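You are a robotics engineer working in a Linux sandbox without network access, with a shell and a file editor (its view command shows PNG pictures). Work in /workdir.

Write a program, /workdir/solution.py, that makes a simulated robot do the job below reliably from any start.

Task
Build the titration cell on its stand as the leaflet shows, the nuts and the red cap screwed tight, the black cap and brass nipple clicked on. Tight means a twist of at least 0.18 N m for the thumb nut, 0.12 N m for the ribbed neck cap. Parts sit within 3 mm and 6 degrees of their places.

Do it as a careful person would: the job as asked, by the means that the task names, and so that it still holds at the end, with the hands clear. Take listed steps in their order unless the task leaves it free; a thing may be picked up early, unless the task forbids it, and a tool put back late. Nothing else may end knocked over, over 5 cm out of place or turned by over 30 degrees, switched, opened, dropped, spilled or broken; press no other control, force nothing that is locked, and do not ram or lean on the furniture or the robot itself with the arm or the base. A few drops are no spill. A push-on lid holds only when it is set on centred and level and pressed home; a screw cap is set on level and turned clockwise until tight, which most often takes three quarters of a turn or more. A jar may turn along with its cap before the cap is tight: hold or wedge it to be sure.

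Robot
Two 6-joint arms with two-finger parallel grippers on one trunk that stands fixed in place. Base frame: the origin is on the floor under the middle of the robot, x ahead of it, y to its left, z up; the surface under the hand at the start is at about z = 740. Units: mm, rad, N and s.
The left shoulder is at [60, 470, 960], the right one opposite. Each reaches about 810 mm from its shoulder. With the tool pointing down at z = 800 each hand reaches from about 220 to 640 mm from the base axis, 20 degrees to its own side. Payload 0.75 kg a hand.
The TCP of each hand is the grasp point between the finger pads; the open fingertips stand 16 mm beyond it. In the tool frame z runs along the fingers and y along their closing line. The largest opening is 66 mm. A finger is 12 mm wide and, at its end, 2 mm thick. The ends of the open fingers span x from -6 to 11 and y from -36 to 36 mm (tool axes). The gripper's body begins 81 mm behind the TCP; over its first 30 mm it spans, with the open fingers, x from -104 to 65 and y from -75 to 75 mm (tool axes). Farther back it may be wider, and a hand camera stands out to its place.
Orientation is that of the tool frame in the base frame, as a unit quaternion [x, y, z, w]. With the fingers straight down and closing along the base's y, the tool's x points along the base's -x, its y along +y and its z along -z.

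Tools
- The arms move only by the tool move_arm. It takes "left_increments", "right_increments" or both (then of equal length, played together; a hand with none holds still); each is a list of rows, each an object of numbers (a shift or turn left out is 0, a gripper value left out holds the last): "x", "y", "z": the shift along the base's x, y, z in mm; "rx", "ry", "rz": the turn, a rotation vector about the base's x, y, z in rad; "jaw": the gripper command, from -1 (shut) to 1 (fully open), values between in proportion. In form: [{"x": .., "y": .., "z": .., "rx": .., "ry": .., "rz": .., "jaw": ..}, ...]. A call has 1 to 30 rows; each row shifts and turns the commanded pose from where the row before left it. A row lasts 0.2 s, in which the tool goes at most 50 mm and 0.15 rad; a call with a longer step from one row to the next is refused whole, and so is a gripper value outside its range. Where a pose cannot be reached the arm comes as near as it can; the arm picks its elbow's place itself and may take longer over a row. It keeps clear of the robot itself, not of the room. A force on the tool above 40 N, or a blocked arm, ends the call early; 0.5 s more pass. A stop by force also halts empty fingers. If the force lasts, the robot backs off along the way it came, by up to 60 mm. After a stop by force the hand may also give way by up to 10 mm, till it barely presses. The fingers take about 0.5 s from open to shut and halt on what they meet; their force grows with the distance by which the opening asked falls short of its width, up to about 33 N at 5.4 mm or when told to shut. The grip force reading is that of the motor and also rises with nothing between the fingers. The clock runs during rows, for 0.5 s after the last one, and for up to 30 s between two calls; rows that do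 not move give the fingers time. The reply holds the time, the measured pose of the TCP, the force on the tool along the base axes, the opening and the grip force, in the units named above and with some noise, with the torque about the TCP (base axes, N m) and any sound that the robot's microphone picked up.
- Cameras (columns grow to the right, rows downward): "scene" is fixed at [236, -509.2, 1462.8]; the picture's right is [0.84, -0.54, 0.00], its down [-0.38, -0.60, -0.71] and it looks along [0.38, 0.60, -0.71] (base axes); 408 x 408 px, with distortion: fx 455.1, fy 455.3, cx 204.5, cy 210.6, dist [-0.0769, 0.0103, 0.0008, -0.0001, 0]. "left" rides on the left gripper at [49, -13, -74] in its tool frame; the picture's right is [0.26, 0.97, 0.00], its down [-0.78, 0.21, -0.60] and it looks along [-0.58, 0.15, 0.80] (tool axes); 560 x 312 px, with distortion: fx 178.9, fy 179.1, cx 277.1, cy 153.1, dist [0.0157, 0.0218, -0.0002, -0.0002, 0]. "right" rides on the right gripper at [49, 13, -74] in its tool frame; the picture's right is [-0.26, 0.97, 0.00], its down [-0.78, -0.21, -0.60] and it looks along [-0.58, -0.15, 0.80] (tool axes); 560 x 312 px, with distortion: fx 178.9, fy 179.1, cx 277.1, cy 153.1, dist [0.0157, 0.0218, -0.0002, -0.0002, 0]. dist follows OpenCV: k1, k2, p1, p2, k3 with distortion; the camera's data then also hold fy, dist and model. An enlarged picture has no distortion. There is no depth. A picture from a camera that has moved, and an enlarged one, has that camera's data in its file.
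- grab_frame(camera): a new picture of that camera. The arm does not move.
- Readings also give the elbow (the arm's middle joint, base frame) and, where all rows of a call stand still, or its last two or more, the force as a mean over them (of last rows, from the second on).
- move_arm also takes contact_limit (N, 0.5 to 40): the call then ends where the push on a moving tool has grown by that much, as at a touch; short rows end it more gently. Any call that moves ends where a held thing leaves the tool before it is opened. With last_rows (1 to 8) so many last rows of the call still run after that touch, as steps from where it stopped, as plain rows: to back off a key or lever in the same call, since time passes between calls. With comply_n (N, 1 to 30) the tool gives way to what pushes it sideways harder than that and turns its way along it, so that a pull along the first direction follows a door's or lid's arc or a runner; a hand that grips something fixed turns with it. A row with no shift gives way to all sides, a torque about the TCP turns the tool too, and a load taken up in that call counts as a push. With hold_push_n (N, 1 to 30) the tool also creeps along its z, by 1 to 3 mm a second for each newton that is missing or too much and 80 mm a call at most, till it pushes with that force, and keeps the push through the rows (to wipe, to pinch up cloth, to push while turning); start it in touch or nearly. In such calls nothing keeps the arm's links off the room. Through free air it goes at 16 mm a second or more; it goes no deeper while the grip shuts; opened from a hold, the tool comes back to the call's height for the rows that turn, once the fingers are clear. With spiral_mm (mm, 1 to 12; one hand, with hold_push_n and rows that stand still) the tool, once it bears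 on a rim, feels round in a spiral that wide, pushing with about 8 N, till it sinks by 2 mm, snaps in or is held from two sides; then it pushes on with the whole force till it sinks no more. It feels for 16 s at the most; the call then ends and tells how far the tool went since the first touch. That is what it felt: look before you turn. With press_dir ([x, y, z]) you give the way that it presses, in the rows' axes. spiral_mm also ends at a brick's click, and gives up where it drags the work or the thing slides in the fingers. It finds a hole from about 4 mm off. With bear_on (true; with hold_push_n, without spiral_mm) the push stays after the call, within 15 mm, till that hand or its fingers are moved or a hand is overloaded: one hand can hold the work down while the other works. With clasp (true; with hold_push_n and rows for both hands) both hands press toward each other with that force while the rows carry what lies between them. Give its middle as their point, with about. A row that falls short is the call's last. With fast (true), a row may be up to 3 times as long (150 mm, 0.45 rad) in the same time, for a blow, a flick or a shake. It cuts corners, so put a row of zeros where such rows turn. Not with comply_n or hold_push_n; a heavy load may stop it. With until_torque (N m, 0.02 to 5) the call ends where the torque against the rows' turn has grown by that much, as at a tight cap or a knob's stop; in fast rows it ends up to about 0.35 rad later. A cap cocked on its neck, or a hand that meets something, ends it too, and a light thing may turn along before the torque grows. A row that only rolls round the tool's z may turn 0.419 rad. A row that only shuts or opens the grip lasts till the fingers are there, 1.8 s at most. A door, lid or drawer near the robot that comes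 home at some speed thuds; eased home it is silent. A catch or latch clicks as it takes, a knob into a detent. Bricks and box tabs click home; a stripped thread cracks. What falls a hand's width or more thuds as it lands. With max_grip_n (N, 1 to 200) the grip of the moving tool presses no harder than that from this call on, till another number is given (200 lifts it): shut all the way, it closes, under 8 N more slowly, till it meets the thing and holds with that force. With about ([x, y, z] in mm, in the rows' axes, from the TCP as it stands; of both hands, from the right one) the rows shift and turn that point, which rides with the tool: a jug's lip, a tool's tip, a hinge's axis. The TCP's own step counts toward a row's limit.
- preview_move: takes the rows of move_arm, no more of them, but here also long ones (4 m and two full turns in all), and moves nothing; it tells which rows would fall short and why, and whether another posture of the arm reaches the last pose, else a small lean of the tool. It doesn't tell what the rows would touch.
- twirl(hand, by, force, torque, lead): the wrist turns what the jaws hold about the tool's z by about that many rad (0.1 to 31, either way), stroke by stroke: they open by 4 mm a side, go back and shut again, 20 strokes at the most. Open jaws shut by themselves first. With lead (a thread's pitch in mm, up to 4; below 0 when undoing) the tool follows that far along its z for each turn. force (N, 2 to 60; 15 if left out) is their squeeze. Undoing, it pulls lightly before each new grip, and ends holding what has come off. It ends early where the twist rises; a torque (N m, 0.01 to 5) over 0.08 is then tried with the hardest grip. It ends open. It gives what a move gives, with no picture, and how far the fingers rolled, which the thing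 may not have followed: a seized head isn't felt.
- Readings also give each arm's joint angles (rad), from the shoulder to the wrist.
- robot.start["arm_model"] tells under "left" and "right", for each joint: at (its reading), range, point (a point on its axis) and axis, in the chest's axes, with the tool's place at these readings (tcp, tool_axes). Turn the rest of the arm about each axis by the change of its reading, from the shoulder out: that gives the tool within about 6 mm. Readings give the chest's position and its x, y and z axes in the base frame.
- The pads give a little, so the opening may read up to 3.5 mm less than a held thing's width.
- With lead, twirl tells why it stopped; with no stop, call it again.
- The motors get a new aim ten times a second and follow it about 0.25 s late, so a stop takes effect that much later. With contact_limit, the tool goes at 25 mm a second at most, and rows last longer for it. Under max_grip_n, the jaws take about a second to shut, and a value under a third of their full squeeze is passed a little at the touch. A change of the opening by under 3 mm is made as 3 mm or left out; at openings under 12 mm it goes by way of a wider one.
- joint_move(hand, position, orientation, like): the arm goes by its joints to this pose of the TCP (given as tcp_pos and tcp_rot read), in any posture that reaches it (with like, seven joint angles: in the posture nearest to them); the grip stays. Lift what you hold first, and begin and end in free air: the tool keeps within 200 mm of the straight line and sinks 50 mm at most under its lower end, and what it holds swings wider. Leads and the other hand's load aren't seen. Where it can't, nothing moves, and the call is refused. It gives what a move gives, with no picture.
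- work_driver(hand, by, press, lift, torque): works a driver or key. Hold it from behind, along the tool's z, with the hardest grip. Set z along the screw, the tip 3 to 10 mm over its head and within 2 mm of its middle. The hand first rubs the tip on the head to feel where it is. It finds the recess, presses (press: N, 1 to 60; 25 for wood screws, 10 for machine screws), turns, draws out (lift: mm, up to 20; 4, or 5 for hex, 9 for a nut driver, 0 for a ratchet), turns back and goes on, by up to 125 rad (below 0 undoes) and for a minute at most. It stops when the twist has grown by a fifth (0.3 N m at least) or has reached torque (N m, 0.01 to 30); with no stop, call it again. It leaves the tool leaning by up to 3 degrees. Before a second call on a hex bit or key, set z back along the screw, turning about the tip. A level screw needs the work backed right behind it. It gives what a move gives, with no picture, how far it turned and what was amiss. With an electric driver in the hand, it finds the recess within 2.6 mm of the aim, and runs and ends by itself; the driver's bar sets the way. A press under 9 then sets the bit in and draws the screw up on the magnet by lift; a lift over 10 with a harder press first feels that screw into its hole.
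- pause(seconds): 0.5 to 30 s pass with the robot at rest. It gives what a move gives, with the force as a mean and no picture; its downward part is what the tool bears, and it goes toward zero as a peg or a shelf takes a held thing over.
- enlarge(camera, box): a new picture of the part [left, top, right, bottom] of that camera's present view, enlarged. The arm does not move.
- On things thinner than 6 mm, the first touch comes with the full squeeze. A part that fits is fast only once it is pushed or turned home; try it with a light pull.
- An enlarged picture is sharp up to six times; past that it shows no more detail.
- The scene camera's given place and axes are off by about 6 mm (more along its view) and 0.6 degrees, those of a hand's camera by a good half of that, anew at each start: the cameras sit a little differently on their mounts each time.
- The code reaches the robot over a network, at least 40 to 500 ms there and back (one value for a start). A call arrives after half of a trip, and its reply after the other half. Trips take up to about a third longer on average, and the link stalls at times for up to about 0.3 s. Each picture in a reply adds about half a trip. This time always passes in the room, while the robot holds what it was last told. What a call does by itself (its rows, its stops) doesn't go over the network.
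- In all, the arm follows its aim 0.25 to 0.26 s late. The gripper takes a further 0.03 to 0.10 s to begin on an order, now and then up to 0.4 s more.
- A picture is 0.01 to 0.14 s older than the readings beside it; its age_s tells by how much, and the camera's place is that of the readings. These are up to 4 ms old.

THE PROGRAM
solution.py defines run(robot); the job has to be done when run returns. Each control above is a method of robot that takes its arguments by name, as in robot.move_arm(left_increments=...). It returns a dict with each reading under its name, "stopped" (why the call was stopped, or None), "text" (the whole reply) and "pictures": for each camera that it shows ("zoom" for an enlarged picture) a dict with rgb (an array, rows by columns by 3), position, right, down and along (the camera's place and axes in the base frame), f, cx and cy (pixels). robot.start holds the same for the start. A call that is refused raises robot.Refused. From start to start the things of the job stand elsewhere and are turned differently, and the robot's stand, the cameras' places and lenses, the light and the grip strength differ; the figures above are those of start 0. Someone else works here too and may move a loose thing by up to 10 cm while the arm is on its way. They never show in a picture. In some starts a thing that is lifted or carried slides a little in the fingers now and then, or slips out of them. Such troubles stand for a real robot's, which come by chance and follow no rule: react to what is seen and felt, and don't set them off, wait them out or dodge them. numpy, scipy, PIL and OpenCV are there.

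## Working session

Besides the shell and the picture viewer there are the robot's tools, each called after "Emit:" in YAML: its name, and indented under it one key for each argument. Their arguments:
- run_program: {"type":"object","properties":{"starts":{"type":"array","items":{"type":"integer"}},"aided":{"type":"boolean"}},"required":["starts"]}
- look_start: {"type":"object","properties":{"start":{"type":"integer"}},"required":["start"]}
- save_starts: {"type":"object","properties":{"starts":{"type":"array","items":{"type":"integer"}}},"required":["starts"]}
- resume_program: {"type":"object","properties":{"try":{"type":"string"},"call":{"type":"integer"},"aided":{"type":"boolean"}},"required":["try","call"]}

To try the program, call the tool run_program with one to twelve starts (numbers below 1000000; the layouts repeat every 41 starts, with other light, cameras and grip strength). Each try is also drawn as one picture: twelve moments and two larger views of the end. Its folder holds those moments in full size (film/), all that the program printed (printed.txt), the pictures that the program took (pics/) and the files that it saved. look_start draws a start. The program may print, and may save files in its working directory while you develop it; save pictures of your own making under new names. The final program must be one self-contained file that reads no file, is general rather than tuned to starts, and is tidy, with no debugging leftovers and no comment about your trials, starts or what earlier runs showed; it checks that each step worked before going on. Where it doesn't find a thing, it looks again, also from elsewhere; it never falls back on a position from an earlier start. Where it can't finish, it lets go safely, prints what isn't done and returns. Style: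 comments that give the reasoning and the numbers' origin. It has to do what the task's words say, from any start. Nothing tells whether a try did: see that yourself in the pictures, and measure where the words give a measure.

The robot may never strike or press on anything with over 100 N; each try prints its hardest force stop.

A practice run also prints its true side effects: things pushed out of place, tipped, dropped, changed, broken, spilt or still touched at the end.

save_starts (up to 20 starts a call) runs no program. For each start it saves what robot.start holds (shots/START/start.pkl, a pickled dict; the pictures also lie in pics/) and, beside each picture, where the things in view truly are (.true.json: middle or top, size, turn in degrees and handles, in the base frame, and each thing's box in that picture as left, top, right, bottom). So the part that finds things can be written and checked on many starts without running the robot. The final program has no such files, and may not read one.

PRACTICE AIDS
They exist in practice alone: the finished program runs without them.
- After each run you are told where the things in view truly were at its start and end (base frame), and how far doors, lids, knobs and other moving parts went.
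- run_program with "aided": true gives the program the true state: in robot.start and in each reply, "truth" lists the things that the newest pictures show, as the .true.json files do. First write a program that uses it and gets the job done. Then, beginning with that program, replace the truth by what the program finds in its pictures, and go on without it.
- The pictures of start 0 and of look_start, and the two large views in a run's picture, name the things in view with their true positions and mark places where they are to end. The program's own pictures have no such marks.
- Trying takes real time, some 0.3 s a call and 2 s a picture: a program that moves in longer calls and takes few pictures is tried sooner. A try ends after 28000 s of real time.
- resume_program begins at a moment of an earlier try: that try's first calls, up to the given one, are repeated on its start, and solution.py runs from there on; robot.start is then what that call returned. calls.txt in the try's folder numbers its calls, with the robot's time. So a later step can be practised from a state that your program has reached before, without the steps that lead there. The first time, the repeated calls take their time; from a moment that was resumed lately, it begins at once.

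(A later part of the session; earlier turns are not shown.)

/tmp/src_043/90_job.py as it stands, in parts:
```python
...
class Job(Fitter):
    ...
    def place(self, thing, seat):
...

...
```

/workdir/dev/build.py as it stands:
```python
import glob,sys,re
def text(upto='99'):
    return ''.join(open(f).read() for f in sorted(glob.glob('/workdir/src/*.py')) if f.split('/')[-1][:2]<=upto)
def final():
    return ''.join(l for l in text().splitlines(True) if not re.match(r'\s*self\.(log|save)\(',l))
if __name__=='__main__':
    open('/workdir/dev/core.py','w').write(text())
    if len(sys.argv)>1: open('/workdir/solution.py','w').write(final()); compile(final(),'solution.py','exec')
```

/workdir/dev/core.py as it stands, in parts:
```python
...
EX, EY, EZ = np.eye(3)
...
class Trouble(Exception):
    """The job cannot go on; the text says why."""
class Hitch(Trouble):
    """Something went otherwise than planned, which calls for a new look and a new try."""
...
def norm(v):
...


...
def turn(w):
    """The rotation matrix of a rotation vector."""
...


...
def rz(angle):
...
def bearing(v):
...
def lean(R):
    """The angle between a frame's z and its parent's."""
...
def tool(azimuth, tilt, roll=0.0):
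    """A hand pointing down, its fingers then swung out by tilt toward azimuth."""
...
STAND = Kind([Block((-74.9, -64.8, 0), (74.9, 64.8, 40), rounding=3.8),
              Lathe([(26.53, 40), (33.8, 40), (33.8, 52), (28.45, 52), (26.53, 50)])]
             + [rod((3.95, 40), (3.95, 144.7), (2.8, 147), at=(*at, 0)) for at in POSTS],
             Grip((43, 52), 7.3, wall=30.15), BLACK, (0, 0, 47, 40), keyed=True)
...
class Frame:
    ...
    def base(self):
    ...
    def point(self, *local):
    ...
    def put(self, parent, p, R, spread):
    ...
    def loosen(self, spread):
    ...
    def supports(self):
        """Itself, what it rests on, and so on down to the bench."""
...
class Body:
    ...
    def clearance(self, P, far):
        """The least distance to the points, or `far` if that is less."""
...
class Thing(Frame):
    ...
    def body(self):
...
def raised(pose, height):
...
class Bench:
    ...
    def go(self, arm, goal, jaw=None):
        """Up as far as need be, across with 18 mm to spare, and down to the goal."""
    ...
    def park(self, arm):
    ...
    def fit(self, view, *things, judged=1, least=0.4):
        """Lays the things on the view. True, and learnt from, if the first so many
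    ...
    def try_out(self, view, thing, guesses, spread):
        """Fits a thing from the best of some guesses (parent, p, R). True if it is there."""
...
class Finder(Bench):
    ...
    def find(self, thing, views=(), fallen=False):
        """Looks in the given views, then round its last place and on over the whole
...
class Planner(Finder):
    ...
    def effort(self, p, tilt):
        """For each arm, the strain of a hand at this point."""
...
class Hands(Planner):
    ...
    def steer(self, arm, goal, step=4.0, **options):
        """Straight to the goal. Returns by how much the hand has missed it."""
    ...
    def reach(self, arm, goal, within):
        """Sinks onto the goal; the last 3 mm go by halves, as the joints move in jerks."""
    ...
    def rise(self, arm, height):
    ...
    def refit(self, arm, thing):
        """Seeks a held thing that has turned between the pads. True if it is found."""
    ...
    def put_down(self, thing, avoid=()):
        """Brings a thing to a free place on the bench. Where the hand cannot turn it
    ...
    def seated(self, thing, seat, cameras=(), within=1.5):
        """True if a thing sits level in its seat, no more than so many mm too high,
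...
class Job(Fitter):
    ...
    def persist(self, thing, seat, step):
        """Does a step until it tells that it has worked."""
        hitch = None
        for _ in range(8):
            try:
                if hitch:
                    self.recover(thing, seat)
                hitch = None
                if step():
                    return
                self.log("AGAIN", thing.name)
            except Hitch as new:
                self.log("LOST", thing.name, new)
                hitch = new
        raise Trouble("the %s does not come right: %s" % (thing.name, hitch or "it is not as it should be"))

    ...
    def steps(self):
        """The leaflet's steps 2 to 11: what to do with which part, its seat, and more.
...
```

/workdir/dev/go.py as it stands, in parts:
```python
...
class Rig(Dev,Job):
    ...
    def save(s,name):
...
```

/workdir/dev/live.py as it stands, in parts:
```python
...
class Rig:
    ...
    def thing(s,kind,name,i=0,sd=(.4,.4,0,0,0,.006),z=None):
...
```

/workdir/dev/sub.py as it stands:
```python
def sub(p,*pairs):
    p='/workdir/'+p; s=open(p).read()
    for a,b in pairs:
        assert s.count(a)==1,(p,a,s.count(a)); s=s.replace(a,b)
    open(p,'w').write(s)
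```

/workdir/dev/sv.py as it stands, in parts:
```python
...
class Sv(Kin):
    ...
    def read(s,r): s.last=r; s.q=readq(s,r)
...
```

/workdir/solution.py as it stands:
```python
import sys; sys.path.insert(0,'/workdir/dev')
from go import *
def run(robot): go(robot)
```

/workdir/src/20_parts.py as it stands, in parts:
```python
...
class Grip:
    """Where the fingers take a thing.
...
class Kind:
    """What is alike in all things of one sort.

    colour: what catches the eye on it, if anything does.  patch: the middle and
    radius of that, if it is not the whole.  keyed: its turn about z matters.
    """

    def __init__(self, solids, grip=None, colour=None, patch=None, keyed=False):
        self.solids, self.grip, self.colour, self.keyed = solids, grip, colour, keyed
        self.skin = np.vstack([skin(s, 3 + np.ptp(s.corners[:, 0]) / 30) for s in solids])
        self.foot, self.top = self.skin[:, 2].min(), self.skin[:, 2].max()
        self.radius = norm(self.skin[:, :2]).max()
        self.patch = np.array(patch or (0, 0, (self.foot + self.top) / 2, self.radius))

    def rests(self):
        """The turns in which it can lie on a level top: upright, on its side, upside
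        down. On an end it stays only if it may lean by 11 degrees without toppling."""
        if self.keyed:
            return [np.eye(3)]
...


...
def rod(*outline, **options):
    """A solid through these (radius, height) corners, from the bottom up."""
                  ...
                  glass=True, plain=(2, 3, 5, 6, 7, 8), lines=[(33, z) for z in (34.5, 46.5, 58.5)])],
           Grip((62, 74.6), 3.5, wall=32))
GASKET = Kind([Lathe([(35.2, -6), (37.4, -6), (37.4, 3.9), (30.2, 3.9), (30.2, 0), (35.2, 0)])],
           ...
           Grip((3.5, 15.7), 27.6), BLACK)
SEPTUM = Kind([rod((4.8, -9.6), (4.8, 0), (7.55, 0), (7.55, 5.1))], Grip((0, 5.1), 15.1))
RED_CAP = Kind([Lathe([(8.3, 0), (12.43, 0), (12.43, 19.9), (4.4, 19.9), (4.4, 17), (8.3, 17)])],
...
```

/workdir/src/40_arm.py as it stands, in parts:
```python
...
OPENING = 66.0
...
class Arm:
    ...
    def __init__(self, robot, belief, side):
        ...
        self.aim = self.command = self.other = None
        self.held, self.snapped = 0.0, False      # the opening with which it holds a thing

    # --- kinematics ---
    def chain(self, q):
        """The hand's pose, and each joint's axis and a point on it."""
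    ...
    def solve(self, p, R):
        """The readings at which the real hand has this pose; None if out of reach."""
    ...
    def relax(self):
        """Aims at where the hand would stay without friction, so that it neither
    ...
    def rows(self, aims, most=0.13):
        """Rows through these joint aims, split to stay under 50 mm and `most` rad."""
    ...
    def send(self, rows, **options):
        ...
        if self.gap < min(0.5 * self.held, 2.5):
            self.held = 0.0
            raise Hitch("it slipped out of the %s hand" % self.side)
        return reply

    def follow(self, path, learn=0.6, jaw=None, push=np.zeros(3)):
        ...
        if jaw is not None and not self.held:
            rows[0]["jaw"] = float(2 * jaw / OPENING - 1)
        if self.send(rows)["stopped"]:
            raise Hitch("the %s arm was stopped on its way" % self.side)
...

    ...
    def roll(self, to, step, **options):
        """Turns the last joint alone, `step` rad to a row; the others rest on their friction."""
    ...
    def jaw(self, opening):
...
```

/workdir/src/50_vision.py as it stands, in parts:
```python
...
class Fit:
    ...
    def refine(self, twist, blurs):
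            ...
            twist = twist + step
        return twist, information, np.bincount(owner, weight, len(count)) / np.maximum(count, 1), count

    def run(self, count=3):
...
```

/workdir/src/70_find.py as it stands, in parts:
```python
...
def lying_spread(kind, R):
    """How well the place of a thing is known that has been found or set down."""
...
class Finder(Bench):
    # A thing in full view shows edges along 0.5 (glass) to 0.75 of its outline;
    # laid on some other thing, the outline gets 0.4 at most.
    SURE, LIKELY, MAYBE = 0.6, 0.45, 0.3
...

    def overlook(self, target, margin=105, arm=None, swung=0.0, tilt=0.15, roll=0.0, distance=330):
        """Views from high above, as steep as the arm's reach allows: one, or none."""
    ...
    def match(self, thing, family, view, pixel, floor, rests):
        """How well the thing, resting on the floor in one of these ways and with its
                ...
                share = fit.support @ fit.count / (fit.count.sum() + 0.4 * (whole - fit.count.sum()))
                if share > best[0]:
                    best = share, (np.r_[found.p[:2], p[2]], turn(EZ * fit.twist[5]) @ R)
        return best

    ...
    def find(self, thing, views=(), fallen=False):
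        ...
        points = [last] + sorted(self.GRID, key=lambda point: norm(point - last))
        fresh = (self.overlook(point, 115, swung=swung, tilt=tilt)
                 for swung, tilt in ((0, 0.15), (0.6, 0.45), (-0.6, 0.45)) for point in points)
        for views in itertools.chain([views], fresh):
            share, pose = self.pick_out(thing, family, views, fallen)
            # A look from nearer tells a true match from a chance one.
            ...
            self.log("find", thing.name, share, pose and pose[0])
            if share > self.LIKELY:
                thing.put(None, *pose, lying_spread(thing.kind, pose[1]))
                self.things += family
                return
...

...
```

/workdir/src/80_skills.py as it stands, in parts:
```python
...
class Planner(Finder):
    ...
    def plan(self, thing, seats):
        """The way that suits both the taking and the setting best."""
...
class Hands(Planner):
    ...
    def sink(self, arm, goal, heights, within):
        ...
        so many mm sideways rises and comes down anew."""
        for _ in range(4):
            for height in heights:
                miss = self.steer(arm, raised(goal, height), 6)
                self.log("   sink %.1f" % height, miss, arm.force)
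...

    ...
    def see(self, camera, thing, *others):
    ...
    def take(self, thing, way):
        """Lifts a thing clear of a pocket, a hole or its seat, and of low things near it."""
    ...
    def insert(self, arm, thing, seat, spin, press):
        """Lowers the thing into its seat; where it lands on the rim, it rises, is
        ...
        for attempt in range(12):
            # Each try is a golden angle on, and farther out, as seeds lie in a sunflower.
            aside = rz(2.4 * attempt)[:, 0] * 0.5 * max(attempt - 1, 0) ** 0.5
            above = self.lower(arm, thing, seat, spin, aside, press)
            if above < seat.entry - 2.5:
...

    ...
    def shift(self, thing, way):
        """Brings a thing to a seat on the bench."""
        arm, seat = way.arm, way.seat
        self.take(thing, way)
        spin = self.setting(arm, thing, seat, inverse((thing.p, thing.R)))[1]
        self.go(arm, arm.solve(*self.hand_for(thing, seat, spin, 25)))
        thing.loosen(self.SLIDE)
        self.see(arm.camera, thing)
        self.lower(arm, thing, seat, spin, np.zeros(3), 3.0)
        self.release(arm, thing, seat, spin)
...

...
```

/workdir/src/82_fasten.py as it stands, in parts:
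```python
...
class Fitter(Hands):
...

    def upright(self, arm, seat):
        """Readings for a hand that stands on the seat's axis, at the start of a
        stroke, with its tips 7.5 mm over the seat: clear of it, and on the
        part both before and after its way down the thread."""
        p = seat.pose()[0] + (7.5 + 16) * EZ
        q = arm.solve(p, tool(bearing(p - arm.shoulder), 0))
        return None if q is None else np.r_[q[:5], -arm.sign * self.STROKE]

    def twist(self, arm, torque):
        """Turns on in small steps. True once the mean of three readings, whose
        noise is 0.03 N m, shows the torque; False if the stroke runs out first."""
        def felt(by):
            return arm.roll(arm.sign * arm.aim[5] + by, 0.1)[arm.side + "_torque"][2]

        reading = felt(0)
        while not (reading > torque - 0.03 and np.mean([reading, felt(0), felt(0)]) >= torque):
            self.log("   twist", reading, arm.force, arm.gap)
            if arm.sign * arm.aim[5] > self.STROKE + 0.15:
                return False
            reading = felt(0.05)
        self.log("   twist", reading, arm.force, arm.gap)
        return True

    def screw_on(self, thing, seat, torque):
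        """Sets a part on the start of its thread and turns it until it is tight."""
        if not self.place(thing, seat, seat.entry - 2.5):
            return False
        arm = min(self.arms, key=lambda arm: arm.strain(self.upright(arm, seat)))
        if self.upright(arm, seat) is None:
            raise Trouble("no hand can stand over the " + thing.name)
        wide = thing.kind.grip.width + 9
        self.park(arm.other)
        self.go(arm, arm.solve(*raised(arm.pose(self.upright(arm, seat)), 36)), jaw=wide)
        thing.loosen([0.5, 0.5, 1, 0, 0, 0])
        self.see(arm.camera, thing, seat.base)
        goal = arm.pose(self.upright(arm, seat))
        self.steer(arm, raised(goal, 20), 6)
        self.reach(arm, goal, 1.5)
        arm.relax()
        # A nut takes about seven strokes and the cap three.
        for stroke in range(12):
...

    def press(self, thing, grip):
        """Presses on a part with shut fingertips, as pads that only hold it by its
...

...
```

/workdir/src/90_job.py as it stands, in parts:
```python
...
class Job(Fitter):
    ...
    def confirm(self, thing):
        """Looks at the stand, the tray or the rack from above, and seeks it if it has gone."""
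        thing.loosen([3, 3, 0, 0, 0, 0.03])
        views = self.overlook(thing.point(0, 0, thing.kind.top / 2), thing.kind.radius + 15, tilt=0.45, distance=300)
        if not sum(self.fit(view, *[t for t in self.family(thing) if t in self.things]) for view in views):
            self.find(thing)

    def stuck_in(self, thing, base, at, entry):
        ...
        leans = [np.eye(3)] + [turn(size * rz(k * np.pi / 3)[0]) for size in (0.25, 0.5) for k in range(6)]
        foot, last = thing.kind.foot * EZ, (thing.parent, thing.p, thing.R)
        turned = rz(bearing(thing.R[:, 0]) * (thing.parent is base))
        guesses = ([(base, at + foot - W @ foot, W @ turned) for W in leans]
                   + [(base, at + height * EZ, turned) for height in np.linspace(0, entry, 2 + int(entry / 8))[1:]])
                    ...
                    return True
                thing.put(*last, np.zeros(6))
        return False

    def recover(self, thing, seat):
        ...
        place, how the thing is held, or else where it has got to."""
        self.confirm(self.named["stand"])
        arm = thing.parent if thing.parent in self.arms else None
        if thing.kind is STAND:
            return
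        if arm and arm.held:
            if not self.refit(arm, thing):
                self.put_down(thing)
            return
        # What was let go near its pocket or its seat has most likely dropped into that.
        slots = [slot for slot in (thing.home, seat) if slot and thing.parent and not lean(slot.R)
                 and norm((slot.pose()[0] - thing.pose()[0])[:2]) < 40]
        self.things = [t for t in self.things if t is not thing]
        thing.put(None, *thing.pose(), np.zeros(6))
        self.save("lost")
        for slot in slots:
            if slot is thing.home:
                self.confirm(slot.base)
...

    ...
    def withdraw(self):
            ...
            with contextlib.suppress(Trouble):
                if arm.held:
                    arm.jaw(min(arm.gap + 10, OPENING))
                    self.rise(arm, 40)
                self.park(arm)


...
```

```bash
cd /workdir; cat > /tmp/e.py <<'E'
import sys; sys.path.insert(0,'/workdir/dev')
from sub import sub
sub('src/20_parts.py',
('''    radius of that, if it is not the whole.  keyed: its turn about z matters.
    """

    def __init__(self, solids, grip=None, colour=None, patch=None, keyed=False):
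        self.solids, self.grip, self.colour, self.keyed = solids, grip, colour, keyed
''','''    radius of that, if it is not the whole.  keyed: its turn about z matters.
    bold: how strong its edges are against those of most things.
    """

    def __init__(self, solids, grip=None, colour=None, patch=None, keyed=False, bold=1.0):
        self.solids, self.grip, self.colour, self.keyed, self.bold = solids, grip, colour, keyed, bold
'''),
('''           Grip((62, 74.6), 3.5, wall=32))''','''           Grip((62, 74.6), 3.5, wall=32), bold=0.85)'''),
('''rod((4.8, -9.6), (4.8, 0), (7.55, 0), (7.55, 5.1))], Grip((0, 5.1), 15.1))''','''rod((4.8, -9.6), (4.8, 0), (7.55, 0), (7.55, 5.1))], Grip((0, 5.1), 15.1), bold=0.92)'''))
sub('src/50_vision.py',
('''        return twist, information, np.bincount(owner, weight, len(count)) / np.maximum(count, 1), count
''','''        support = np.bincount(owner, weight, len(count)) / np.maximum(count, 1)
        return twist, information, support / [thing.kind.bold for thing in self.things], count
'''))
sub('src/70_find.py',
('''    # A thing in full view shows edges along 0.5 (glass) to 0.75 of its outline;
''','''    # A thing in full view shows edges along 0.5 to 0.75 of its outline;
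'''),
('''                if share > best[0]:
                    best = share, (np.r_[found.p[:2], p[2]], turn(EZ * fit.twist[5]) @ R)
''','''                pose = np.r_[found.p[:2], p[2]], turn(EZ * fit.twist[5]) @ R
                # It cannot lie within another thing.
                surface = kind.skin @ pose[1].T + pose[0]
                if share > best[0] and all(t.body().clearance(surface, 0) > -3 for t in self.things):
                    best = share, pose
'''),
('''        fresh = (self.overlook(point, 115, swung=swung, tilt=tilt)
                 for swung, tilt in ((0, 0.15), (0.6, 0.45), (-0.6, 0.45)) for point in points)
        for views in itertools.chain([views], fresh):
''','''        fresh = ((self.overlook(point, 115, swung=swung, tilt=tilt), sweep)
                 for sweep, (swung, tilt) in enumerate(((0, 0.15), (0.6, 0.45), (-0.6, 0.45))) for point in points)
        best = 0.0, None
        for views, sweep in itertools.chain([(views, 0)], fresh):
'''),
('''            if share > self.LIKELY:
                thing.put(None, *pose, lying_spread(thing.kind, pose[1]))
''','''            # Once the whole bench has shown nothing better, a fainter match will do.
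            share, pose = best = max(best, (share, pose), key=lambda match: match[0])
            if share > self.LIKELY - 0.04 * sweep:
                thing.put(None, *pose, lying_spread(thing.kind, pose[1]))
'''))
sub('src/40_arm.py',
('''        self.held, self.snapped = 0.0, False      # the opening with which it holds a thing
''','''        self.held = 0.0      # the opening with which it holds a thing
        self.shut = self.snapped = False
'''),
('''        self.held = 0.0
        self.send([{"jaw": float(2 * opening / OPENING - 1)}, {}])''','''        self.held, self.shut = 0.0, not opening
        self.send([{"jaw": float(2 * opening / OPENING - 1)}, {}])

    def let_go(self):
        if self.shut:
            self.jaw(min(self.gap + 10, OPENING))'''),
('''            rows[0]["jaw"] = float(2 * jaw / OPENING - 1)
''','''            rows[0]["jaw"], self.shut = float(2 * jaw / OPENING - 1), False
'''))
sub('src/80_skills.py',
('''            # Each try is a golden angle on, and farther out, as seeds lie in a sunflower.
            aside = rz(2.4 * attempt)[:, 0] * 0.5 * max(attempt - 1, 0) ** 0.5
''','''            # Each try is a golden angle on, so that none is like an earlier one.
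            aside = rz(2.4 * attempt)[:, 0] * 0.6 * (attempt > 1)
'''),
('''        for _ in range(4):
            way = self.plan(thing, seats)
''','''        for _ in range(8):
            way = self.plan(thing, seats)
'''),
('''                self.take(thing, way)
                return way
            if not first.arm:
                break
            self.shift(thing, first)
''','''                # Once it is in the hand, the plan is made anew for the hold as it has come out.
                if thing.parent is way.arm:
                    return way
                self.take(thing, way)
            elif first.arm:
                self.shift(thing, first)
            else:
                break
'''))
sub('src/82_fasten.py',
('''    def twist(self, arm, torque):
        """Turns on in small steps. True once the mean of three readings, whose
        noise is 0.03 N m, shows the torque; False if the stroke runs out first."""
''','''    def stand_over(self, arm, thing, seat):
        """Looks at the part, and brings the hand onto its axis if it is not there. A hand
        that is some mm off swings the part round in a circle, and the stand walks."""
        thing.supports()[-1].loosen([2, 2, 0, 0, 0, 0.015])
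        thing.loosen([0, 0, 1.5, 0, 0, 0])
        if not self.see(arm.camera, thing, seat.base):
            raise Hitch("it is not where it was")
        if self.upright(arm, seat) is None:
            raise Trouble("no hand can stand over the " + thing.name)
        goal = arm.pose(self.upright(arm, seat))
        self.log("  over", thing.p[2] - seat.at[2], arm.pose()[0] - goal[0], thing.supports()[-1].p)
        return goal if norm((arm.pose()[0] - goal[0]) * [1, 1, 0.4]) > 2.3 else None

    def twist(self, arm, torque):
        """Turns on in small steps. True once the mean of three readings, whose noise is
        0.03 N m, shows the torque; False if the stroke ends or the grip slips first."""
'''))
E
python3 /tmp/e.py; sed -n 1,85p src/82_fasten.py >/dev/null
```

```text
(no output)
```

```bash
cd /workdir; python3 - <<'E'
s=open('src/82_fasten.py').read()
a=s.index('    def upright('); b=s.index('    def press(')
new='''    def upright(self, arm, seat):
        """The pose of a hand that stands on the seat's axis, at the start of a
        stroke, with its tips 7.5 mm over the seat: clear of it, and on the
        part both before and after its way down the thread."""
        p = seat.pose()[0] + (7.5 + 16) * EZ
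        q = arm.solve(p, tool(bearing(p - arm.shoulder), 0))
        if q is None:
            raise Trouble("the %s hand cannot stand over the thread" % arm.side)
        return arm.pose(np.r_[q[:5], -arm.sign * self.STROKE])

    def twist(self, arm, torque):
        """Turns on in small steps. True once the mean of three readings, whose noise is
        0.03 N m, shows the torque; False if the stroke ends or the grip slips first."""
        def felt(by):
            return arm.roll(arm.sign * arm.aim[5] + by, 0.1)[arm.side + "_torque"][2]

        reading, gap = felt(0), arm.gap
        while not (reading > torque - 0.03 and np.mean([reading, felt(0), felt(0)]) >= torque):
            self.log("   twist", reading, arm.force, arm.gap)
            if arm.sign * arm.aim[5] > self.STROKE + 0.15 or arm.gap < gap - 2:
                return False
            reading = felt(0.05)
        self.log("   twist", reading, arm.force, arm.gap)
        return True

    def stroke(self, arm, thing, height, torque):
        """Grips a part that stands so high on its thread, and turns it on. True if it is tight."""
        arm.jaw(0)
        if abs(arm.gap - thing.kind.grip.width) > 3:
            return False
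        # A stop comes 0.35 s late, so the last two turns go slowly: at 0.07 rad
        # to a row the cap, which firms by 1.5 N m per rad, gains 0.18 N m meanwhile.
        snug = arm.roll(self.STROKE, 0.4 if height > 2.5 else 0.07, until_torque=0.1)["stopped"]
        self.log("  snug", arm.gap, arm.sign * arm.q[5], bool(snug))
        return bool(snug) and self.twist(arm, torque)

    def screw_on(self, thing, seat, torque):
        """Sets a part on the start of its thread and turns it until it is tight."""
        if not self.place(thing, seat, seat.entry - 2.5):
            return False
        arm, stand = self.arms[self.effort(seat.pose()[0] + 25 * EZ, 0).argmin()], self.named["stand"]
        wide, tight = thing.kind.grip.width + 12, False
        self.park(arm.other)
        self.go(arm, arm.solve(*raised(self.upright(arm, seat), 36)), jaw=wide)
        # A nut takes about seven strokes and the cap three.
        for _ in range(14):
            stand.loosen([2, 2, 0, 0, 0, 0.015])
            thing.loosen([0, 0, 1.5, 0, 0, 0])
            if not self.see(arm.camera, thing, seat.base):
                raise Hitch("it is not where it was")
            goal, height = self.upright(arm, seat), thing.p[2] - seat.at[2]
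            self.log("stroke", height, arm.pose()[0] - goal[0], arm.force, stand.p)
            if tight and height < 2.5:
                break
            # A hand that is some mm off swings the part round in a circle, and the stand walks.
            if norm((arm.pose()[0] - goal[0]) * [1, 1, 0.4]) > 2.3:
                self.steer(arm, raised(goal, 20), 6)
                self.reach(arm, goal, 1.5)
                arm.relax()
                self.log("  centred", arm.pose()[0] - goal[0])
            if tight:
                # Stiff while still high, it sits cocked; a stroke backward lets it drop level.
                arm.roll(self.STROKE, 0.4)
                arm.jaw(0)
                arm.roll(-self.STROKE, 0.2)
            tight = not tight and self.stroke(arm, thing, height, torque)
            self.log("  turned", arm.gap, arm.sign * arm.q[5], tight)
            arm.jaw(wide)
            arm.roll(-self.STROKE, 0.4)
        self.rise(arm, 35)
        return tight and self.seated(thing, seat, [arm.camera], 2.5)

'''
open('src/82_fasten.py','w').write(s[:a]+new+s[b:])
E
cat > /tmp/e.py <<'E'
import sys; sys.path.insert(0,'/workdir/dev')
from sub import sub
sub('src/90_job.py',
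('''        """Looks at the stand, the tray or the rack from above, and seeks it if it has gone."""
        thing.loosen([3, 3, 0, 0, 0, 0.03])
        views = self.overlook(thing.point(0, 0, thing.kind.top / 2), thing.kind.radius + 15, tilt=0.45, distance=300)
        if not sum(self.fit(view, *[t for t in self.family(thing) if t in self.things]) for view in views):
            self.find(thing)
''','''        """Looks at the stand, the tray or the rack from above. If it is not where it was,
        its outline is sought as far as it may have been moved, which is 10 cm."""
        p, R = thing.p, thing.R
        family, middle = [t for t in self.family(thing) if t in self.things], thing.point(0, 0, thing.kind.top / 2)
        thing.loosen([3, 3, 0, 0, 0, 0.03])
        for view in self.overlook(middle, thing.kind.radius + 15, tilt=0.45, distance=300):
            if self.fit(view, *family):
                return
        guesses = [(None, p, rz(angle) @ R) for angle in np.arange(-0.75, 0.8, 0.15)]
        for swung in (0, 0.6, -0.6):
            for view in self.overlook(middle, thing.kind.radius + 110, None, swung, 0.3, distance=360):
                if self.try_out(view, thing, guesses, [35, 35, 0.05, 0, 0, 0.05]):
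                    return
        thing.put(None, p, R, lying_spread(thing.kind, R))
        self.find(thing)
'''),
('''        self.confirm(self.named["stand"])
        arm = thing.parent if thing.parent in self.arms else None
        if thing.kind is STAND:
            return
        if arm and arm.held:
            if not self.refit(arm, thing):
                self.put_down(thing)
            return
        # What was let go near its pocket or its seat has most likely dropped into that.
        slots = [slot for slot in (thing.home, seat) if slot and thing.parent and not lean(slot.R)
                 and norm((slot.pose()[0] - thing.pose()[0])[:2]) < 40]
        self.things = [t for t in self.things if t is not thing]
        thing.put(None, *thing.pose(), np.zeros(6))
        self.save("lost")
        for slot in slots:
''','''        stand, holder = self.named["stand"], next((arm for arm in self.arms if thing.parent is arm and arm.held), None)
        for arm in self.arms:
            if arm is not holder:
                arm.let_go()
        if holder or thing is stand:
            self.confirm(stand)
            if holder and not self.refit(holder, thing):
                self.put_down(thing)
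            return
        # What was let go near its pocket or its seat has most likely dropped into that.
        slots = [slot for slot in (thing.home, seat) if slot and not lean(slot.R)
                 and norm((slot.pose()[0] - thing.pose()[0])[:2]) < 40]
        self.things = [t for t in self.things if t is not thing]
        thing.put(None, *thing.pose(), np.zeros(6))
        self.save("lost")
        self.confirm(stand)
        for slot in slots:
'''),
('''                if arm.held:
                    arm.jaw(min(arm.gap + 10, OPENING))
                    self.rise(arm, 40)
                self.park(arm)''','''                arm.let_go()
                self.park(arm)'''))
E
python3 /tmp/e.py; python3 dev/build.py
```

```text
(no output)
```

```bash
cd /workdir; cat > /tmp/e.py <<'E'
import sys; sys.path.insert(0,'/workdir/dev')
from sub import sub
sub('src/90_job.py',
('''        slots = [slot for slot in (thing.home, seat) if slot and not lean(slot.R)
                 and norm((slot.pose()[0] - thing.pose()[0])[:2]) < 40]
        self.things = [t for t in self.things if t is not thing]
        thing.put(None, *thing.pose(), np.zeros(6))
        self.save("lost")
        self.confirm(stand)
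''','''        last, rest = thing.pose(), [t for t in self.things if t is not thing]
        slots = [slot for slot in (thing.home, seat) if slot and not lean(slot.R)
                 and norm((slot.pose()[0] - last[0])[:2]) < 40]
        if thing.parent in self.arms:
            self.things = rest
            thing.put(None, *last, np.zeros(6))
        self.confirm(stand)
        self.things = rest
        self.save("lost")
'''),
('''        foot, last = thing.kind.foot * EZ, (thing.parent, thing.p, thing.R)
        turned = rz(bearing(thing.R[:, 0]) * (thing.parent is base))
''','''        foot, last = thing.kind.foot * EZ, thing.pose()
        turned = rz(bearing(base.pose()[1].T @ last[1][:, 0]))
'''),
('''                thing.put(*last, np.zeros(6))
''','''                thing.put(None, *last, np.zeros(6))
'''))
E
python3 /tmp/e.py; python3 dev/build.py; sed -n 12,75p src/90_job.py
```

```text
    # --- when something is amiss ---

    def confirm(self, thing):
        """Looks at the stand, the tray or the rack from above. If it is not where it was,
        its outline is sought as far as it may have been moved, which is 10 cm."""
        p, R = thing.p, thing.R
        family, middle = [t for t in self.family(thing) if t in self.things], thing.point(0, 0, thing.kind.top / 2)
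        thing.loosen([3, 3, 0, 0, 0, 0.03])
        for view in self.overlook(middle, thing.kind.radius + 15, tilt=0.45, distance=300):
            if self.fit(view, *family):
                return
        guesses = [(None, p, rz(angle) @ R) for angle in np.arange(-0.75, 0.8, 0.15)]
        for swung in (0, 0.6, -0.6):
            for view in self.overlook(middle, thing.kind.radius + 110, None, swung, 0.3, distance=360):
                if self.try_out(view, thing, guesses, [35, 35, 0.05, 0, 0, 0.05]):
                    return
        thing.put(None, p, R, lying_spread(thing.kind, R))
        self.find(thing)

    def stuck_in(self, thing, base, at, entry):
        """Looks whether a thing sits in a seat or a pocket, perhaps high or leaning."""
        leans = [np.eye(3)] + [turn(size * rz(k * np.pi / 3)[0]) for size in (0.25, 0.5) for k in range(6)]
        foot, last = thing.kind.foot * EZ, thing.pose()
        turned = rz(bearing(base.pose()[1].T @ last[1][:, 0]))
        guesses = ([(base, at + foot - W @ foot, W @ turned) for W in leans]
                   + [(base, at + height * EZ, turned) for height in np.linspace(0, entry, 2 + int(entry / 8))[1:]])
        middle = base.point(*at + (thing.kind.top + entry) / 2 * EZ)
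        for swung in (0, 0.7, -0.7):
            for view in self.overlook(middle, thing.body().size + 12, None, swung, 0.5, distance=190 + thing.body().size):
                if self.try_out(view, thing, guesses, [1.5, 1.5, 3, 0.07, 0.07, 0]):
                    return True
                thing.put(None, *last, np.zeros(6))
        return False

    def recover(self, thing, seat):
        """Finds out how things stand after a hitch: whether the stand is still in its
        place, how the thing is held, or else where it has got to."""
        stand, holder = self.named["stand"], next((arm for arm in self.arms if thing.parent is arm and arm.held), None)
        for arm in self.arms:
            if arm is not holder:
                arm.let_go()
        if holder or thing is stand:
            self.confirm(stand)
            if holder and not self.refit(holder, thing):
                self.put_down(thing)
            return
        # What was let go near its pocket or its seat has most likely dropped into that.
        last, rest = thing.pose(), [t for t in self.things if t is not thing]
        slots = [slot for slot in (thing.home, seat) if slot and not lean(slot.R)
                 and norm((slot.pose()[0] - last[0])[:2]) < 40]
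        if thing.parent in self.arms:
            self.things = rest
            thing.put(None, *last, np.zeros(6))
        self.confirm(stand)
        self.things = rest
        self.save("lost")
        for slot in slots:
            if slot is thing.home:
                self.confirm(slot.base)
            if self.stuck_in(thing, slot.base, slot.at, slot.entry):
                self.things.append(thing)
                return
        self.find(thing, fallen=True)
```

```bash
cd /workdir; grep -l "left the tool" runs/*/log.txt | while read f; do echo -n "$f: "; awk '/ plan | grasped | lifted | stroke | bear /{last=$2" "$3" "$4} /left the tool/{printf "[%s @%s] ", last,$1}' $f; echo; done; cat solution.py
```

```text
runs/045_start0/log.txt: [grasped head 15.20 @302] 
runs/046_start15/log.txt: [stroke 8 7.11 @543] [stroke 3 4.73 @787] 
runs/046_start19/log.txt: [stroke 3 4.63 @704] 
runs/046_start44/log.txt: [grasped head 15.20 @311] 
import sys; sys.path.insert(0,'/workdir/dev')
from go import *
def run(robot): go(robot)
```

Emit:
run_program:
  starts: [18,19,15,1,17,46,47,48]

```text
start 18: the program ran to its end; ended at 1834 s after 1013 calls; force stops 0; side effects: none; picture: runs/047_start18/film.png
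truly, at the start (base frame, mm): cell stand middle [448.0, 64.0, 813.0], turned -84.0 degrees; cell cup middle [584.0, 106.0, 777.0], turned -70.0 degrees; cell gasket middle [361.0, 222.0, 745.0], turned -54.0 degrees; cell head middle [477.0, 392.0, 754.0], turned -113.0 degrees; spacer middle [496.0, -102.0, 784.0], turned -104.0 degrees; spacer middle [483.0, -156.0, 784.0], turned -104.0 degrees; small stir bar middle [470.0, -209.0, 756.0], turned -104.0 degrees; joint sleeve middle [443.0, -89.0, 754.0], turned -104.0 degrees; joint sleeve middle [430.0, -143.0, 754.0], turned -104.0 degrees; joint sleeve middle [417.0, -196.0, 754.0], turned -104.0 degrees; septum plug middle [404.0, -250.0, 751.0], turned -104.0 degrees; generator electrode middle [625.0, -98.0, 806.0], turned -102.0 degrees; indicator electrode middle [604.0, -196.0, 810.0], turned -102.0 degrees; gas inlet middle [635.0, -49.0, 807.0], turned -102.0 degrees; bead tube middle [615.0, -147.0, 848.0], turned -102.0 degrees; vent stopper middle [458.0, -263.0, 754.0], turned -104.0 degrees
truly, at the end (base frame, mm): cell stand middle [367.0, 24.0, 813.0], turned -86.0 degrees; cell cup middle [368.0, 25.0, 817.0], turned -79.0 degrees; cell gasket middle [368.0, 24.0, 854.0], turned -72.0 degrees; cell head middle [367.0, 25.0, 873.0], turned -86.0 degrees; spacer middle [363.0, 79.0, 820.0], turned -108.0 degrees; spacer middle [371.0, -30.0, 820.0], turned -86.0 degrees; small stir bar middle [368.0, 26.0, 788.0], turned 5.0 degrees; joint sleeve middle [385.0, 10.0, 872.0], turned -138.0 degrees; joint sleeve middle [383.0, 43.0, 872.0], turned -131.0 degrees; joint sleeve middle [350.0, 40.0, 872.0], turned -71.0 degrees; septum plug middle [352.0, 8.0, 886.0], turned -132.0 degrees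; generator electrode middle [383.0, 43.0, 859.0], turned 17.0 degrees; indicator electrode middle [385.0, 10.0, 862.0], turned -81.0 degrees; gas inlet middle [350.0, 40.0, 859.0], turned -52.0 degrees; bead tube middle [383.0, 43.0, 928.0], turned -62.0 degrees; vent stopper middle [383.0, 43.0, 959.0], turned -129.0 degrees
ALL DONE

start 19: the program ran to its end; ended at 1605 s after 1042 calls; force stops 0; side effects: none; picture: runs/047_start19/film.png
truly, at the start (base frame, mm): cell stand middle [487.0, 63.0, 813.0], turned -104.0 degrees; cell cup middle [615.0, 232.0, 777.0], turned -113.0 degrees; cell gasket middle [402.0, 229.0, 745.0], turned -64.0 degrees; cell head middle [381.0, 397.0, 754.0], turned -98.0 degrees; spacer middle [468.0, -105.0, 784.0], turned -96.0 degrees; spacer middle [462.0, -159.0, 784.0], turned -96.0 degrees; small stir bar middle [457.0, -214.0, 756.0], turned -96.0 degrees; joint sleeve middle [413.0, -99.0, 754.0], turned -96.0 degrees; joint sleeve middle [407.0, -154.0, 754.0], turned -96.0 degrees; joint sleeve middle [402.0, -209.0, 754.0], turned -96.0 degrees; septum plug middle [397.0, -264.0, 751.0], turned -96.0 degrees; generator electrode middle [598.0, -163.0, 806.0], turned -75.0 degrees; indicator electrode middle [623.0, -259.0, 810.0], turned -75.0 degrees; gas inlet middle [585.0, -114.0, 807.0], turned -75.0 degrees; bead tube middle [611.0, -211.0, 848.0], turned -75.0 degrees; vent stopper middle [451.0, -269.0, 754.0], turned -96.0 degrees
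truly, at the end (base frame, mm): cell stand middle [387.0, 31.0, 813.0], turned -104.0 degrees; cell cup middle [387.0, 31.0, 817.0], turned -67.0 degrees; cell gasket middle [387.0, 30.0, 854.0], turned -84.0 degrees; cell head middle [387.0, 31.0, 873.0], turned -103.0 degrees; spacer middle [400.0, 85.0, 820.0], turned -120.0 degrees; spacer middle [374.0, -23.0, 820.0], turned -83.0 degrees; small stir bar middle [387.0, 32.0, 788.0], turned -12.0 degrees; joint sleeve middle [400.0, 10.0, 872.0], turned -175.0 degrees; joint sleeve middle [408.0, 43.0, 872.0], turned -118.0 degrees; joint sleeve middle [375.0, 51.0, 872.0], turned -120.0 degrees; septum plug middle [367.0, 18.0, 886.0], turned -112.0 degrees; generator electrode middle [408.0, 43.0, 859.0], turned -49.0 degrees; indicator electrode middle [400.0, 10.0, 862.0], turned -81.0 degrees; gas inlet middle [375.0, 51.0, 859.0], turned -62.0 degrees; bead tube middle [408.0, 43.0, 928.0], turned -45.0 degrees; vent stopper middle [408.0, 43.0, 959.0], turned -120.0 degrees
ALL DONE

start 15: the program ran to its end; ended at 1724 s after 1138 calls; force stops 0; side effects: none; picture: runs/047_start15/film.png
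truly, at the start (base frame, mm): cell stand middle [441.0, 78.0, 813.0], turned -87.0 degrees; cell cup middle [631.0, 237.0, 777.0], turned -86.0 degrees; cell gasket middle [389.0, 232.0, 745.0], turned -93.0 degrees; cell head middle [396.0, 368.0, 754.0], turned -98.0 degrees; spacer middle [383.0, -81.0, 784.0], turned -70.0 degrees; spacer middle [402.0, -133.0, 784.0], turned -70.0 degrees; small stir bar middle [421.0, -184.0, 756.0], turned -70.0 degrees; joint sleeve middle [331.0, -101.0, 754.0], turned -70.0 degrees; joint sleeve middle [351.0, -152.0, 754.0], turned -70.0 degrees; joint sleeve middle [370.0, -204.0, 754.0], turned -70.0 degrees; septum plug middle [389.0, -255.0, 751.0], turned -70.0 degrees; generator electrode middle [610.0, -72.0, 806.0], turned -70.0 degrees; indicator electrode middle [645.0, -165.0, 810.0], turned -70.0 degrees; gas inlet middle [593.0, -25.0, 807.0], turned -70.0 degrees; bead tube middle [627.0, -119.0, 848.0], turned -70.0 degrees; vent stopper middle [441.0, -236.0, 754.0], turned -70.0 degrees
truly, at the end (base frame, mm): cell stand middle [400.0, 96.0, 813.0], turned -102.0 degrees; cell cup middle [401.0, 96.0, 817.0], turned -63.0 degrees; cell gasket middle [401.0, 97.0, 854.0], turned -105.0 degrees; cell head middle [400.0, 96.0, 873.0], turned -101.0 degrees; spacer middle [411.0, 150.0, 820.0], turned -56.0 degrees; spacer middle [389.0, 43.0, 820.0], turned -106.0 degrees; small stir bar middle [399.0, 95.0, 788.0], turned 177.0 degrees; joint sleeve middle [414.0, 76.0, 872.0], turned -26.0 degrees; joint sleeve middle [420.0, 109.0, 872.0], turned -86.0 degrees; joint sleeve middle [388.0, 115.0, 872.0], turned -59.0 degrees; septum plug middle [381.0, 83.0, 886.0], turned -101.0 degrees; generator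 electrode middle [421.0, 109.0, 859.0], turned -33.0 degrees; indicator electrode middle [414.0, 75.0, 862.0], turned -40.0 degrees; gas inlet middle [388.0, 114.0, 859.0], turned -90.0 degrees; bead tube middle [421.0, 109.0, 928.0], turned -56.0 degrees; vent stopper middle [421.0, 109.0, 959.0], turned -100.0 degrees
ALL DONE

start 1: the program ran to its end; ended at 2176 s after 1252 calls; force stops 0; side effects: none; picture: runs/047_start1/film.png
truly, at the start (base frame, mm): cell stand middle [447.0, 98.0, 813.0], turned -92.0 degrees; cell cup middle [583.0, 144.0, 777.0], turned -68.0 degrees; cell gasket middle [412.0, 250.0, 745.0], turned -103.0 degrees; cell head middle [463.0, 417.0, 754.0], turned -85.0 degrees; spacer middle [475.0, -70.0, 784.0], turned -107.0 degrees; spacer middle [460.0, -123.0, 784.0], turned -107.0 degrees; small stir bar middle [444.0, -176.0, 756.0], turned -107.0 degrees; joint sleeve middle [422.0, -55.0, 754.0], turned -107.0 degrees; joint sleeve middle [407.0, -108.0, 754.0], turned -107.0 degrees; joint sleeve middle [391.0, -160.0, 754.0], turned -107.0 degrees; septum plug middle [376.0, -213.0, 751.0], turned -107.0 degrees; generator electrode middle [644.0, -132.0, 806.0], turned -105.0 degrees; indicator electrode middle [618.0, -228.0, 810.0], turned -105.0 degrees; gas inlet middle [657.0, -84.0, 807.0], turned -105.0 degrees; bead tube middle [631.0, -180.0, 848.0], turned -105.0 degrees; vent stopper middle [428.0, -229.0, 754.0], turned -107.0 degrees
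truly, at the end (base frame, mm): cell stand middle [391.0, 96.0, 813.0], turned -94.0 degrees; cell cup middle [391.0, 96.0, 817.0], turned -128.0 degrees; cell gasket middle [392.0, 96.0, 854.0], turned -125.0 degrees; cell head middle [391.0, 96.0, 873.0], turned -94.0 degrees; spacer middle [395.0, 151.0, 820.0], turned -141.0 degrees; spacer middle [387.0, 42.0, 820.0], turned -139.0 degrees; small stir bar middle [392.0, 97.0, 788.0], turned -3.0 degrees; joint sleeve middle [406.0, 79.0, 872.0], turned -110.0 degrees; joint sleeve middle [409.0, 112.0, 872.0], turned -108.0 degrees; joint sleeve middle [376.0, 114.0, 872.0], turned -115.0 degrees; septum plug middle [374.0, 81.0, 886.0], turned -136.0 degrees; indicator electrode middle [406.0, 79.0, 862.0], turned -72.0 degrees; gas inlet middle [376.0, 114.0, 859.0], turned -53.0 degrees; bead tube middle [409.0, 112.0, 928.0], turned -98.0 degrees; vent stopper middle [409.0, 112.0, 959.0], turned -134.0 degrees; thumb nut middle [387.0, 42.0, 881.0], turned -172.0 degrees
ALL DONE

start 17: the program ran to its end; ended at 2050 s after 1165 calls; force stops 0; side effects: none; picture: runs/047_start17/film.png
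truly, at the start (base frame, mm): cell stand middle [513.0, 78.0, 813.0], turned -92.0 degrees; cell cup middle [608.0, 243.0, 777.0], turned -78.0 degrees; cell gasket middle [332.0, 127.0, 745.0], turned -63.0 degrees; cell head middle [481.0, 365.0, 754.0], turned -83.0 degrees; spacer middle [503.0, -100.0, 784.0], turned -108.0 degrees; spacer middle [486.0, -153.0, 784.0], turned -108.0 degrees; small stir bar middle [469.0, -205.0, 756.0], turned -108.0 degrees; joint sleeve middle [451.0, -84.0, 754.0], turned -108.0 degrees; joint sleeve middle [434.0, -136.0, 754.0], turned -108.0 degrees; joint sleeve middle [417.0, -188.0, 754.0], turned -108.0 degrees; septum plug middle [400.0, -241.0, 751.0], turned -108.0 degrees; generator electrode middle [606.0, -142.0, 806.0], turned -78.0 degrees; indicator electrode middle [627.0, -240.0, 810.0], turned -78.0 degrees; gas inlet middle [595.0, -93.0, 807.0], turned -78.0 degrees; bead tube middle [616.0, -191.0, 848.0], turned -78.0 degrees; vent stopper middle [452.0, -257.0, 754.0], turned -108.0 degrees
truly, at the end (base frame, mm): cell stand middle [401.0, 106.0, 813.0], turned -103.0 degrees; cell cup middle [401.0, 107.0, 817.0], turned 179.0 degrees; cell gasket middle [403.0, 107.0, 854.0], turned -46.0 degrees; cell head middle [401.0, 107.0, 873.0], turned -104.0 degrees; spacer middle [388.0, 53.0, 820.0], turned -52.0 degrees; joint sleeve middle [414.0, 87.0, 872.0], turned -149.0 degrees; septum plug middle [382.0, 94.0, 886.0], turned -30.0 degrees; generator electrode middle [422.0, 120.0, 859.0], turned -11.0 degrees; indicator electrode middle [414.0, 87.0, 862.0], turned 7.0 degrees; gas inlet middle [390.0, 127.0, 859.0], turned -27.0 degrees; bead tube middle [422.0, 120.0, 928.0], turned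 -5.0 degrees; vent stopper middle [422.0, 120.0, 959.0], turned -23.0 degrees; thumb nut middle [413.0, 160.0, 881.0], turned 164.0 degrees; thumb nut middle [388.0, 53.0, 881.0], turned -178.0 degrees; ribbed neck cap middle [381.0, 94.0, 887.0], turned 143.0 degrees; contact cap middle [414.0, 87.0, 915.0], turned -152.0 degrees
ALL DONE

start 46: the program ran to its end; ended at 1911 s after 1146 calls; force stops 0; side effects: none; picture: runs/047_start46/film.png
truly, at the start (base frame, mm): cell stand middle [463.0, 68.0, 813.0], turned -90.0 degrees; cell cup middle [646.0, 153.0, 777.0], turned -100.0 degrees; cell gasket middle [435.0, 214.0, 745.0], turned -118.0 degrees; cell head middle [474.0, 420.0, 754.0], turned -111.0 degrees; spacer middle [509.0, -66.0, 784.0], turned -87.0 degrees; spacer middle [513.0, -121.0, 784.0], turned -87.0 degrees; small stir bar middle [516.0, -176.0, 756.0], turned -87.0 degrees; joint sleeve middle [455.0, -69.0, 754.0], turned -87.0 degrees; joint sleeve middle [458.0, -124.0, 754.0], turned -87.0 degrees; joint sleeve middle [461.0, -179.0, 754.0], turned -87.0 degrees; septum plug middle [464.0, -234.0, 751.0], turned -87.0 degrees; generator electrode middle [635.0, -172.0, 806.0], turned -91.0 degrees; indicator electrode middle [632.0, -272.0, 810.0], turned -91.0 degrees; gas inlet middle [636.0, -122.0, 807.0], turned -91.0 degrees; bead tube middle [633.0, -222.0, 848.0], turned -91.0 degrees; vent stopper middle [519.0, -231.0, 754.0], turned -87.0 degrees
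truly, at the end (base frame, mm): cell stand middle [385.0, 85.0, 813.0], turned -89.0 degrees; cell cup middle [386.0, 85.0, 817.0], turned -99.0 degrees; cell gasket middle [386.0, 85.0, 854.0], turned -133.0 degrees; cell head middle [386.0, 85.0, 873.0], turned -89.0 degrees; spacer middle [386.0, 31.0, 820.0], turned -69.0 degrees; joint sleeve middle [403.0, 69.0, 872.0], turned -104.0 degrees; joint sleeve middle [403.0, 102.0, 872.0], turned -19.0 degrees; joint sleeve middle [370.0, 102.0, 872.0], turned 16.0 degrees; septum plug middle [370.0, 68.0, 886.0], turned -18.0 degrees; generator electrode middle [403.0, 103.0, 859.0], turned -34.0 degrees; indicator electrode middle [403.0, 70.0, 862.0], turned -53.0 degrees; gas inlet middle [370.0, 101.0, 859.0], turned -48.0 degrees; bead tube middle [403.0, 103.0, 928.0], turned -43.0 degrees; vent stopper middle [402.0, 103.0, 959.0], turned -15.0 degrees; thumb nut middle [384.0, 140.0, 881.0], turned -170.0 degrees; thumb nut middle [386.0, 30.0, 881.0], turned -119.0 degrees
ALL DONE

start 47: the program ran to its end; ended at 1622 s after 1073 calls; force stops 0; side effects: none; picture: runs/047_start47/film.png
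truly, at the start (base frame, mm): cell stand middle [475.0, 91.0, 813.0], turned -88.0 degrees; cell cup middle [630.0, 108.0, 777.0], turned -63.0 degrees; cell gasket middle [338.0, 206.0, 745.0], turned -52.0 degrees; cell head middle [386.0, 375.0, 754.0], turned -81.0 degrees; spacer middle [399.0, -101.0, 784.0], turned -60.0 degrees; spacer middle [426.0, -149.0, 784.0], turned -60.0 degrees; small stir bar middle [454.0, -197.0, 756.0], turned -60.0 degrees; joint sleeve middle [351.0, -128.0, 754.0], turned -60.0 degrees; joint sleeve middle [379.0, -176.0, 754.0], turned -60.0 degrees; joint sleeve middle [406.0, -224.0, 754.0], turned -60.0 degrees; septum plug middle [433.0, -272.0, 751.0], turned -60.0 degrees; generator electrode middle [579.0, -182.0, 806.0], turned -94.0 degrees; indicator electrode middle [571.0, -282.0, 810.0], turned -94.0 degrees; gas inlet middle [582.0, -132.0, 807.0], turned -94.0 degrees; bead tube middle [575.0, -232.0, 848.0], turned -94.0 degrees; vent stopper middle [481.0, -244.0, 754.0], turned -60.0 degrees
truly, at the end (base frame, mm): cell stand middle [377.0, 28.0, 813.0], turned -84.0 degrees; cell cup middle [378.0, 28.0, 817.0], turned -60.0 degrees; cell gasket middle [378.0, 28.0, 854.0], turned -68.0 degrees; cell head middle [377.0, 29.0, 873.0], turned -84.0 degrees; spacer middle [372.0, 83.0, 820.0], turned -10.0 degrees; spacer middle [383.0, -27.0, 820.0], turned -50.0 degrees; small stir bar middle [377.0, 27.0, 788.0], turned -174.0 degrees; joint sleeve middle [396.0, 14.0, 872.0], turned -70.0 degrees; joint sleeve middle [393.0, 48.0, 872.0], turned -99.0 degrees; joint sleeve middle [359.0, 43.0, 872.0], turned -69.0 degrees; septum plug middle [362.0, 10.0, 886.0], turned -28.0 degrees; generator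 electrode middle [393.0, 48.0, 859.0], turned -41.0 degrees; indicator electrode middle [396.0, 14.0, 862.0], turned -72.0 degrees; gas inlet middle [359.0, 43.0, 859.0], turned -56.0 degrees; bead tube middle [394.0, 48.0, 928.0], turned -62.0 degrees; vent stopper middle [394.0, 48.0, 959.0], turned 24.0 degrees
ALL DONE

start 48: the program ran to its end; ended at 1757 s after 976 calls; force stops 0; side effects: none; picture: runs/047_start48/film.png
truly, at the start (base frame, mm): cell stand middle [476.0, 52.0, 813.0], turned -86.0 degrees; cell cup middle [651.0, 153.0, 777.0], turned -70.0 degrees; cell gasket middle [409.0, 198.0, 745.0], turned -123.0 degrees; cell head middle [427.0, 414.0, 754.0], turned -68.0 degrees; spacer middle [539.0, -112.0, 784.0], turned -93.0 degrees; spacer middle [536.0, -167.0, 784.0], turned -93.0 degrees; small stir bar middle [533.0, -222.0, 756.0], turned -93.0 degrees; joint sleeve middle [484.0, -109.0, 754.0], turned -93.0 degrees; joint sleeve middle [481.0, -164.0, 754.0], turned -93.0 degrees; joint sleeve middle [478.0, -219.0, 754.0], turned -93.0 degrees; septum plug middle [475.0, -274.0, 751.0], turned -93.0 degrees; generator electrode middle [658.0, -130.0, 806.0], turned -93.0 degrees; indicator electrode middle [652.0, -230.0, 810.0], turned -93.0 degrees; gas inlet middle [661.0, -80.0, 807.0], turned -93.0 degrees; bead tube middle [655.0, -180.0, 848.0], turned -93.0 degrees; vent stopper middle [530.0, -277.0, 754.0], turned -93.0 degrees
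truly, at the end (base frame, mm): cell stand middle [369.0, -3.0, 813.0], turned -92.0 degrees; cell cup middle [370.0, -3.0, 817.0], turned -90.0 degrees; cell gasket middle [370.0, -2.0, 854.0], turned 177.0 degrees; cell head middle [369.0, -2.0, 873.0], turned -92.0 degrees; spacer middle [371.0, 53.0, 820.0], turned -60.0 degrees; spacer middle [367.0, -57.0, 820.0], turned -81.0 degrees; small stir bar middle [370.0, -4.0, 788.0], turned -1.0 degrees; joint sleeve middle [385.0, -19.0, 872.0], turned -105.0 degrees; joint sleeve middle [386.0, 14.0, 872.0], turned -77.0 degrees; joint sleeve middle [353.0, 15.0, 872.0], turned -48.0 degrees; septum plug middle [352.0, -19.0, 886.0], turned -60.0 degrees; generator electrode middle [386.0, 15.0, 859.0], turned -82.0 degrees; indicator electrode middle [385.0, -18.0, 862.0], turned -87.0 degrees; gas inlet middle [354.0, 16.0, 859.0], turned -116.0 degrees; bead tube middle [655.0, -178.0, 848.0], turned -93.0 degrees; vent stopper middle [530.0, -278.0, 754.0], turned -93.0 degrees
FAILED after ['gas inlet'] Trouble('the stand is nowhere to be seen')
```

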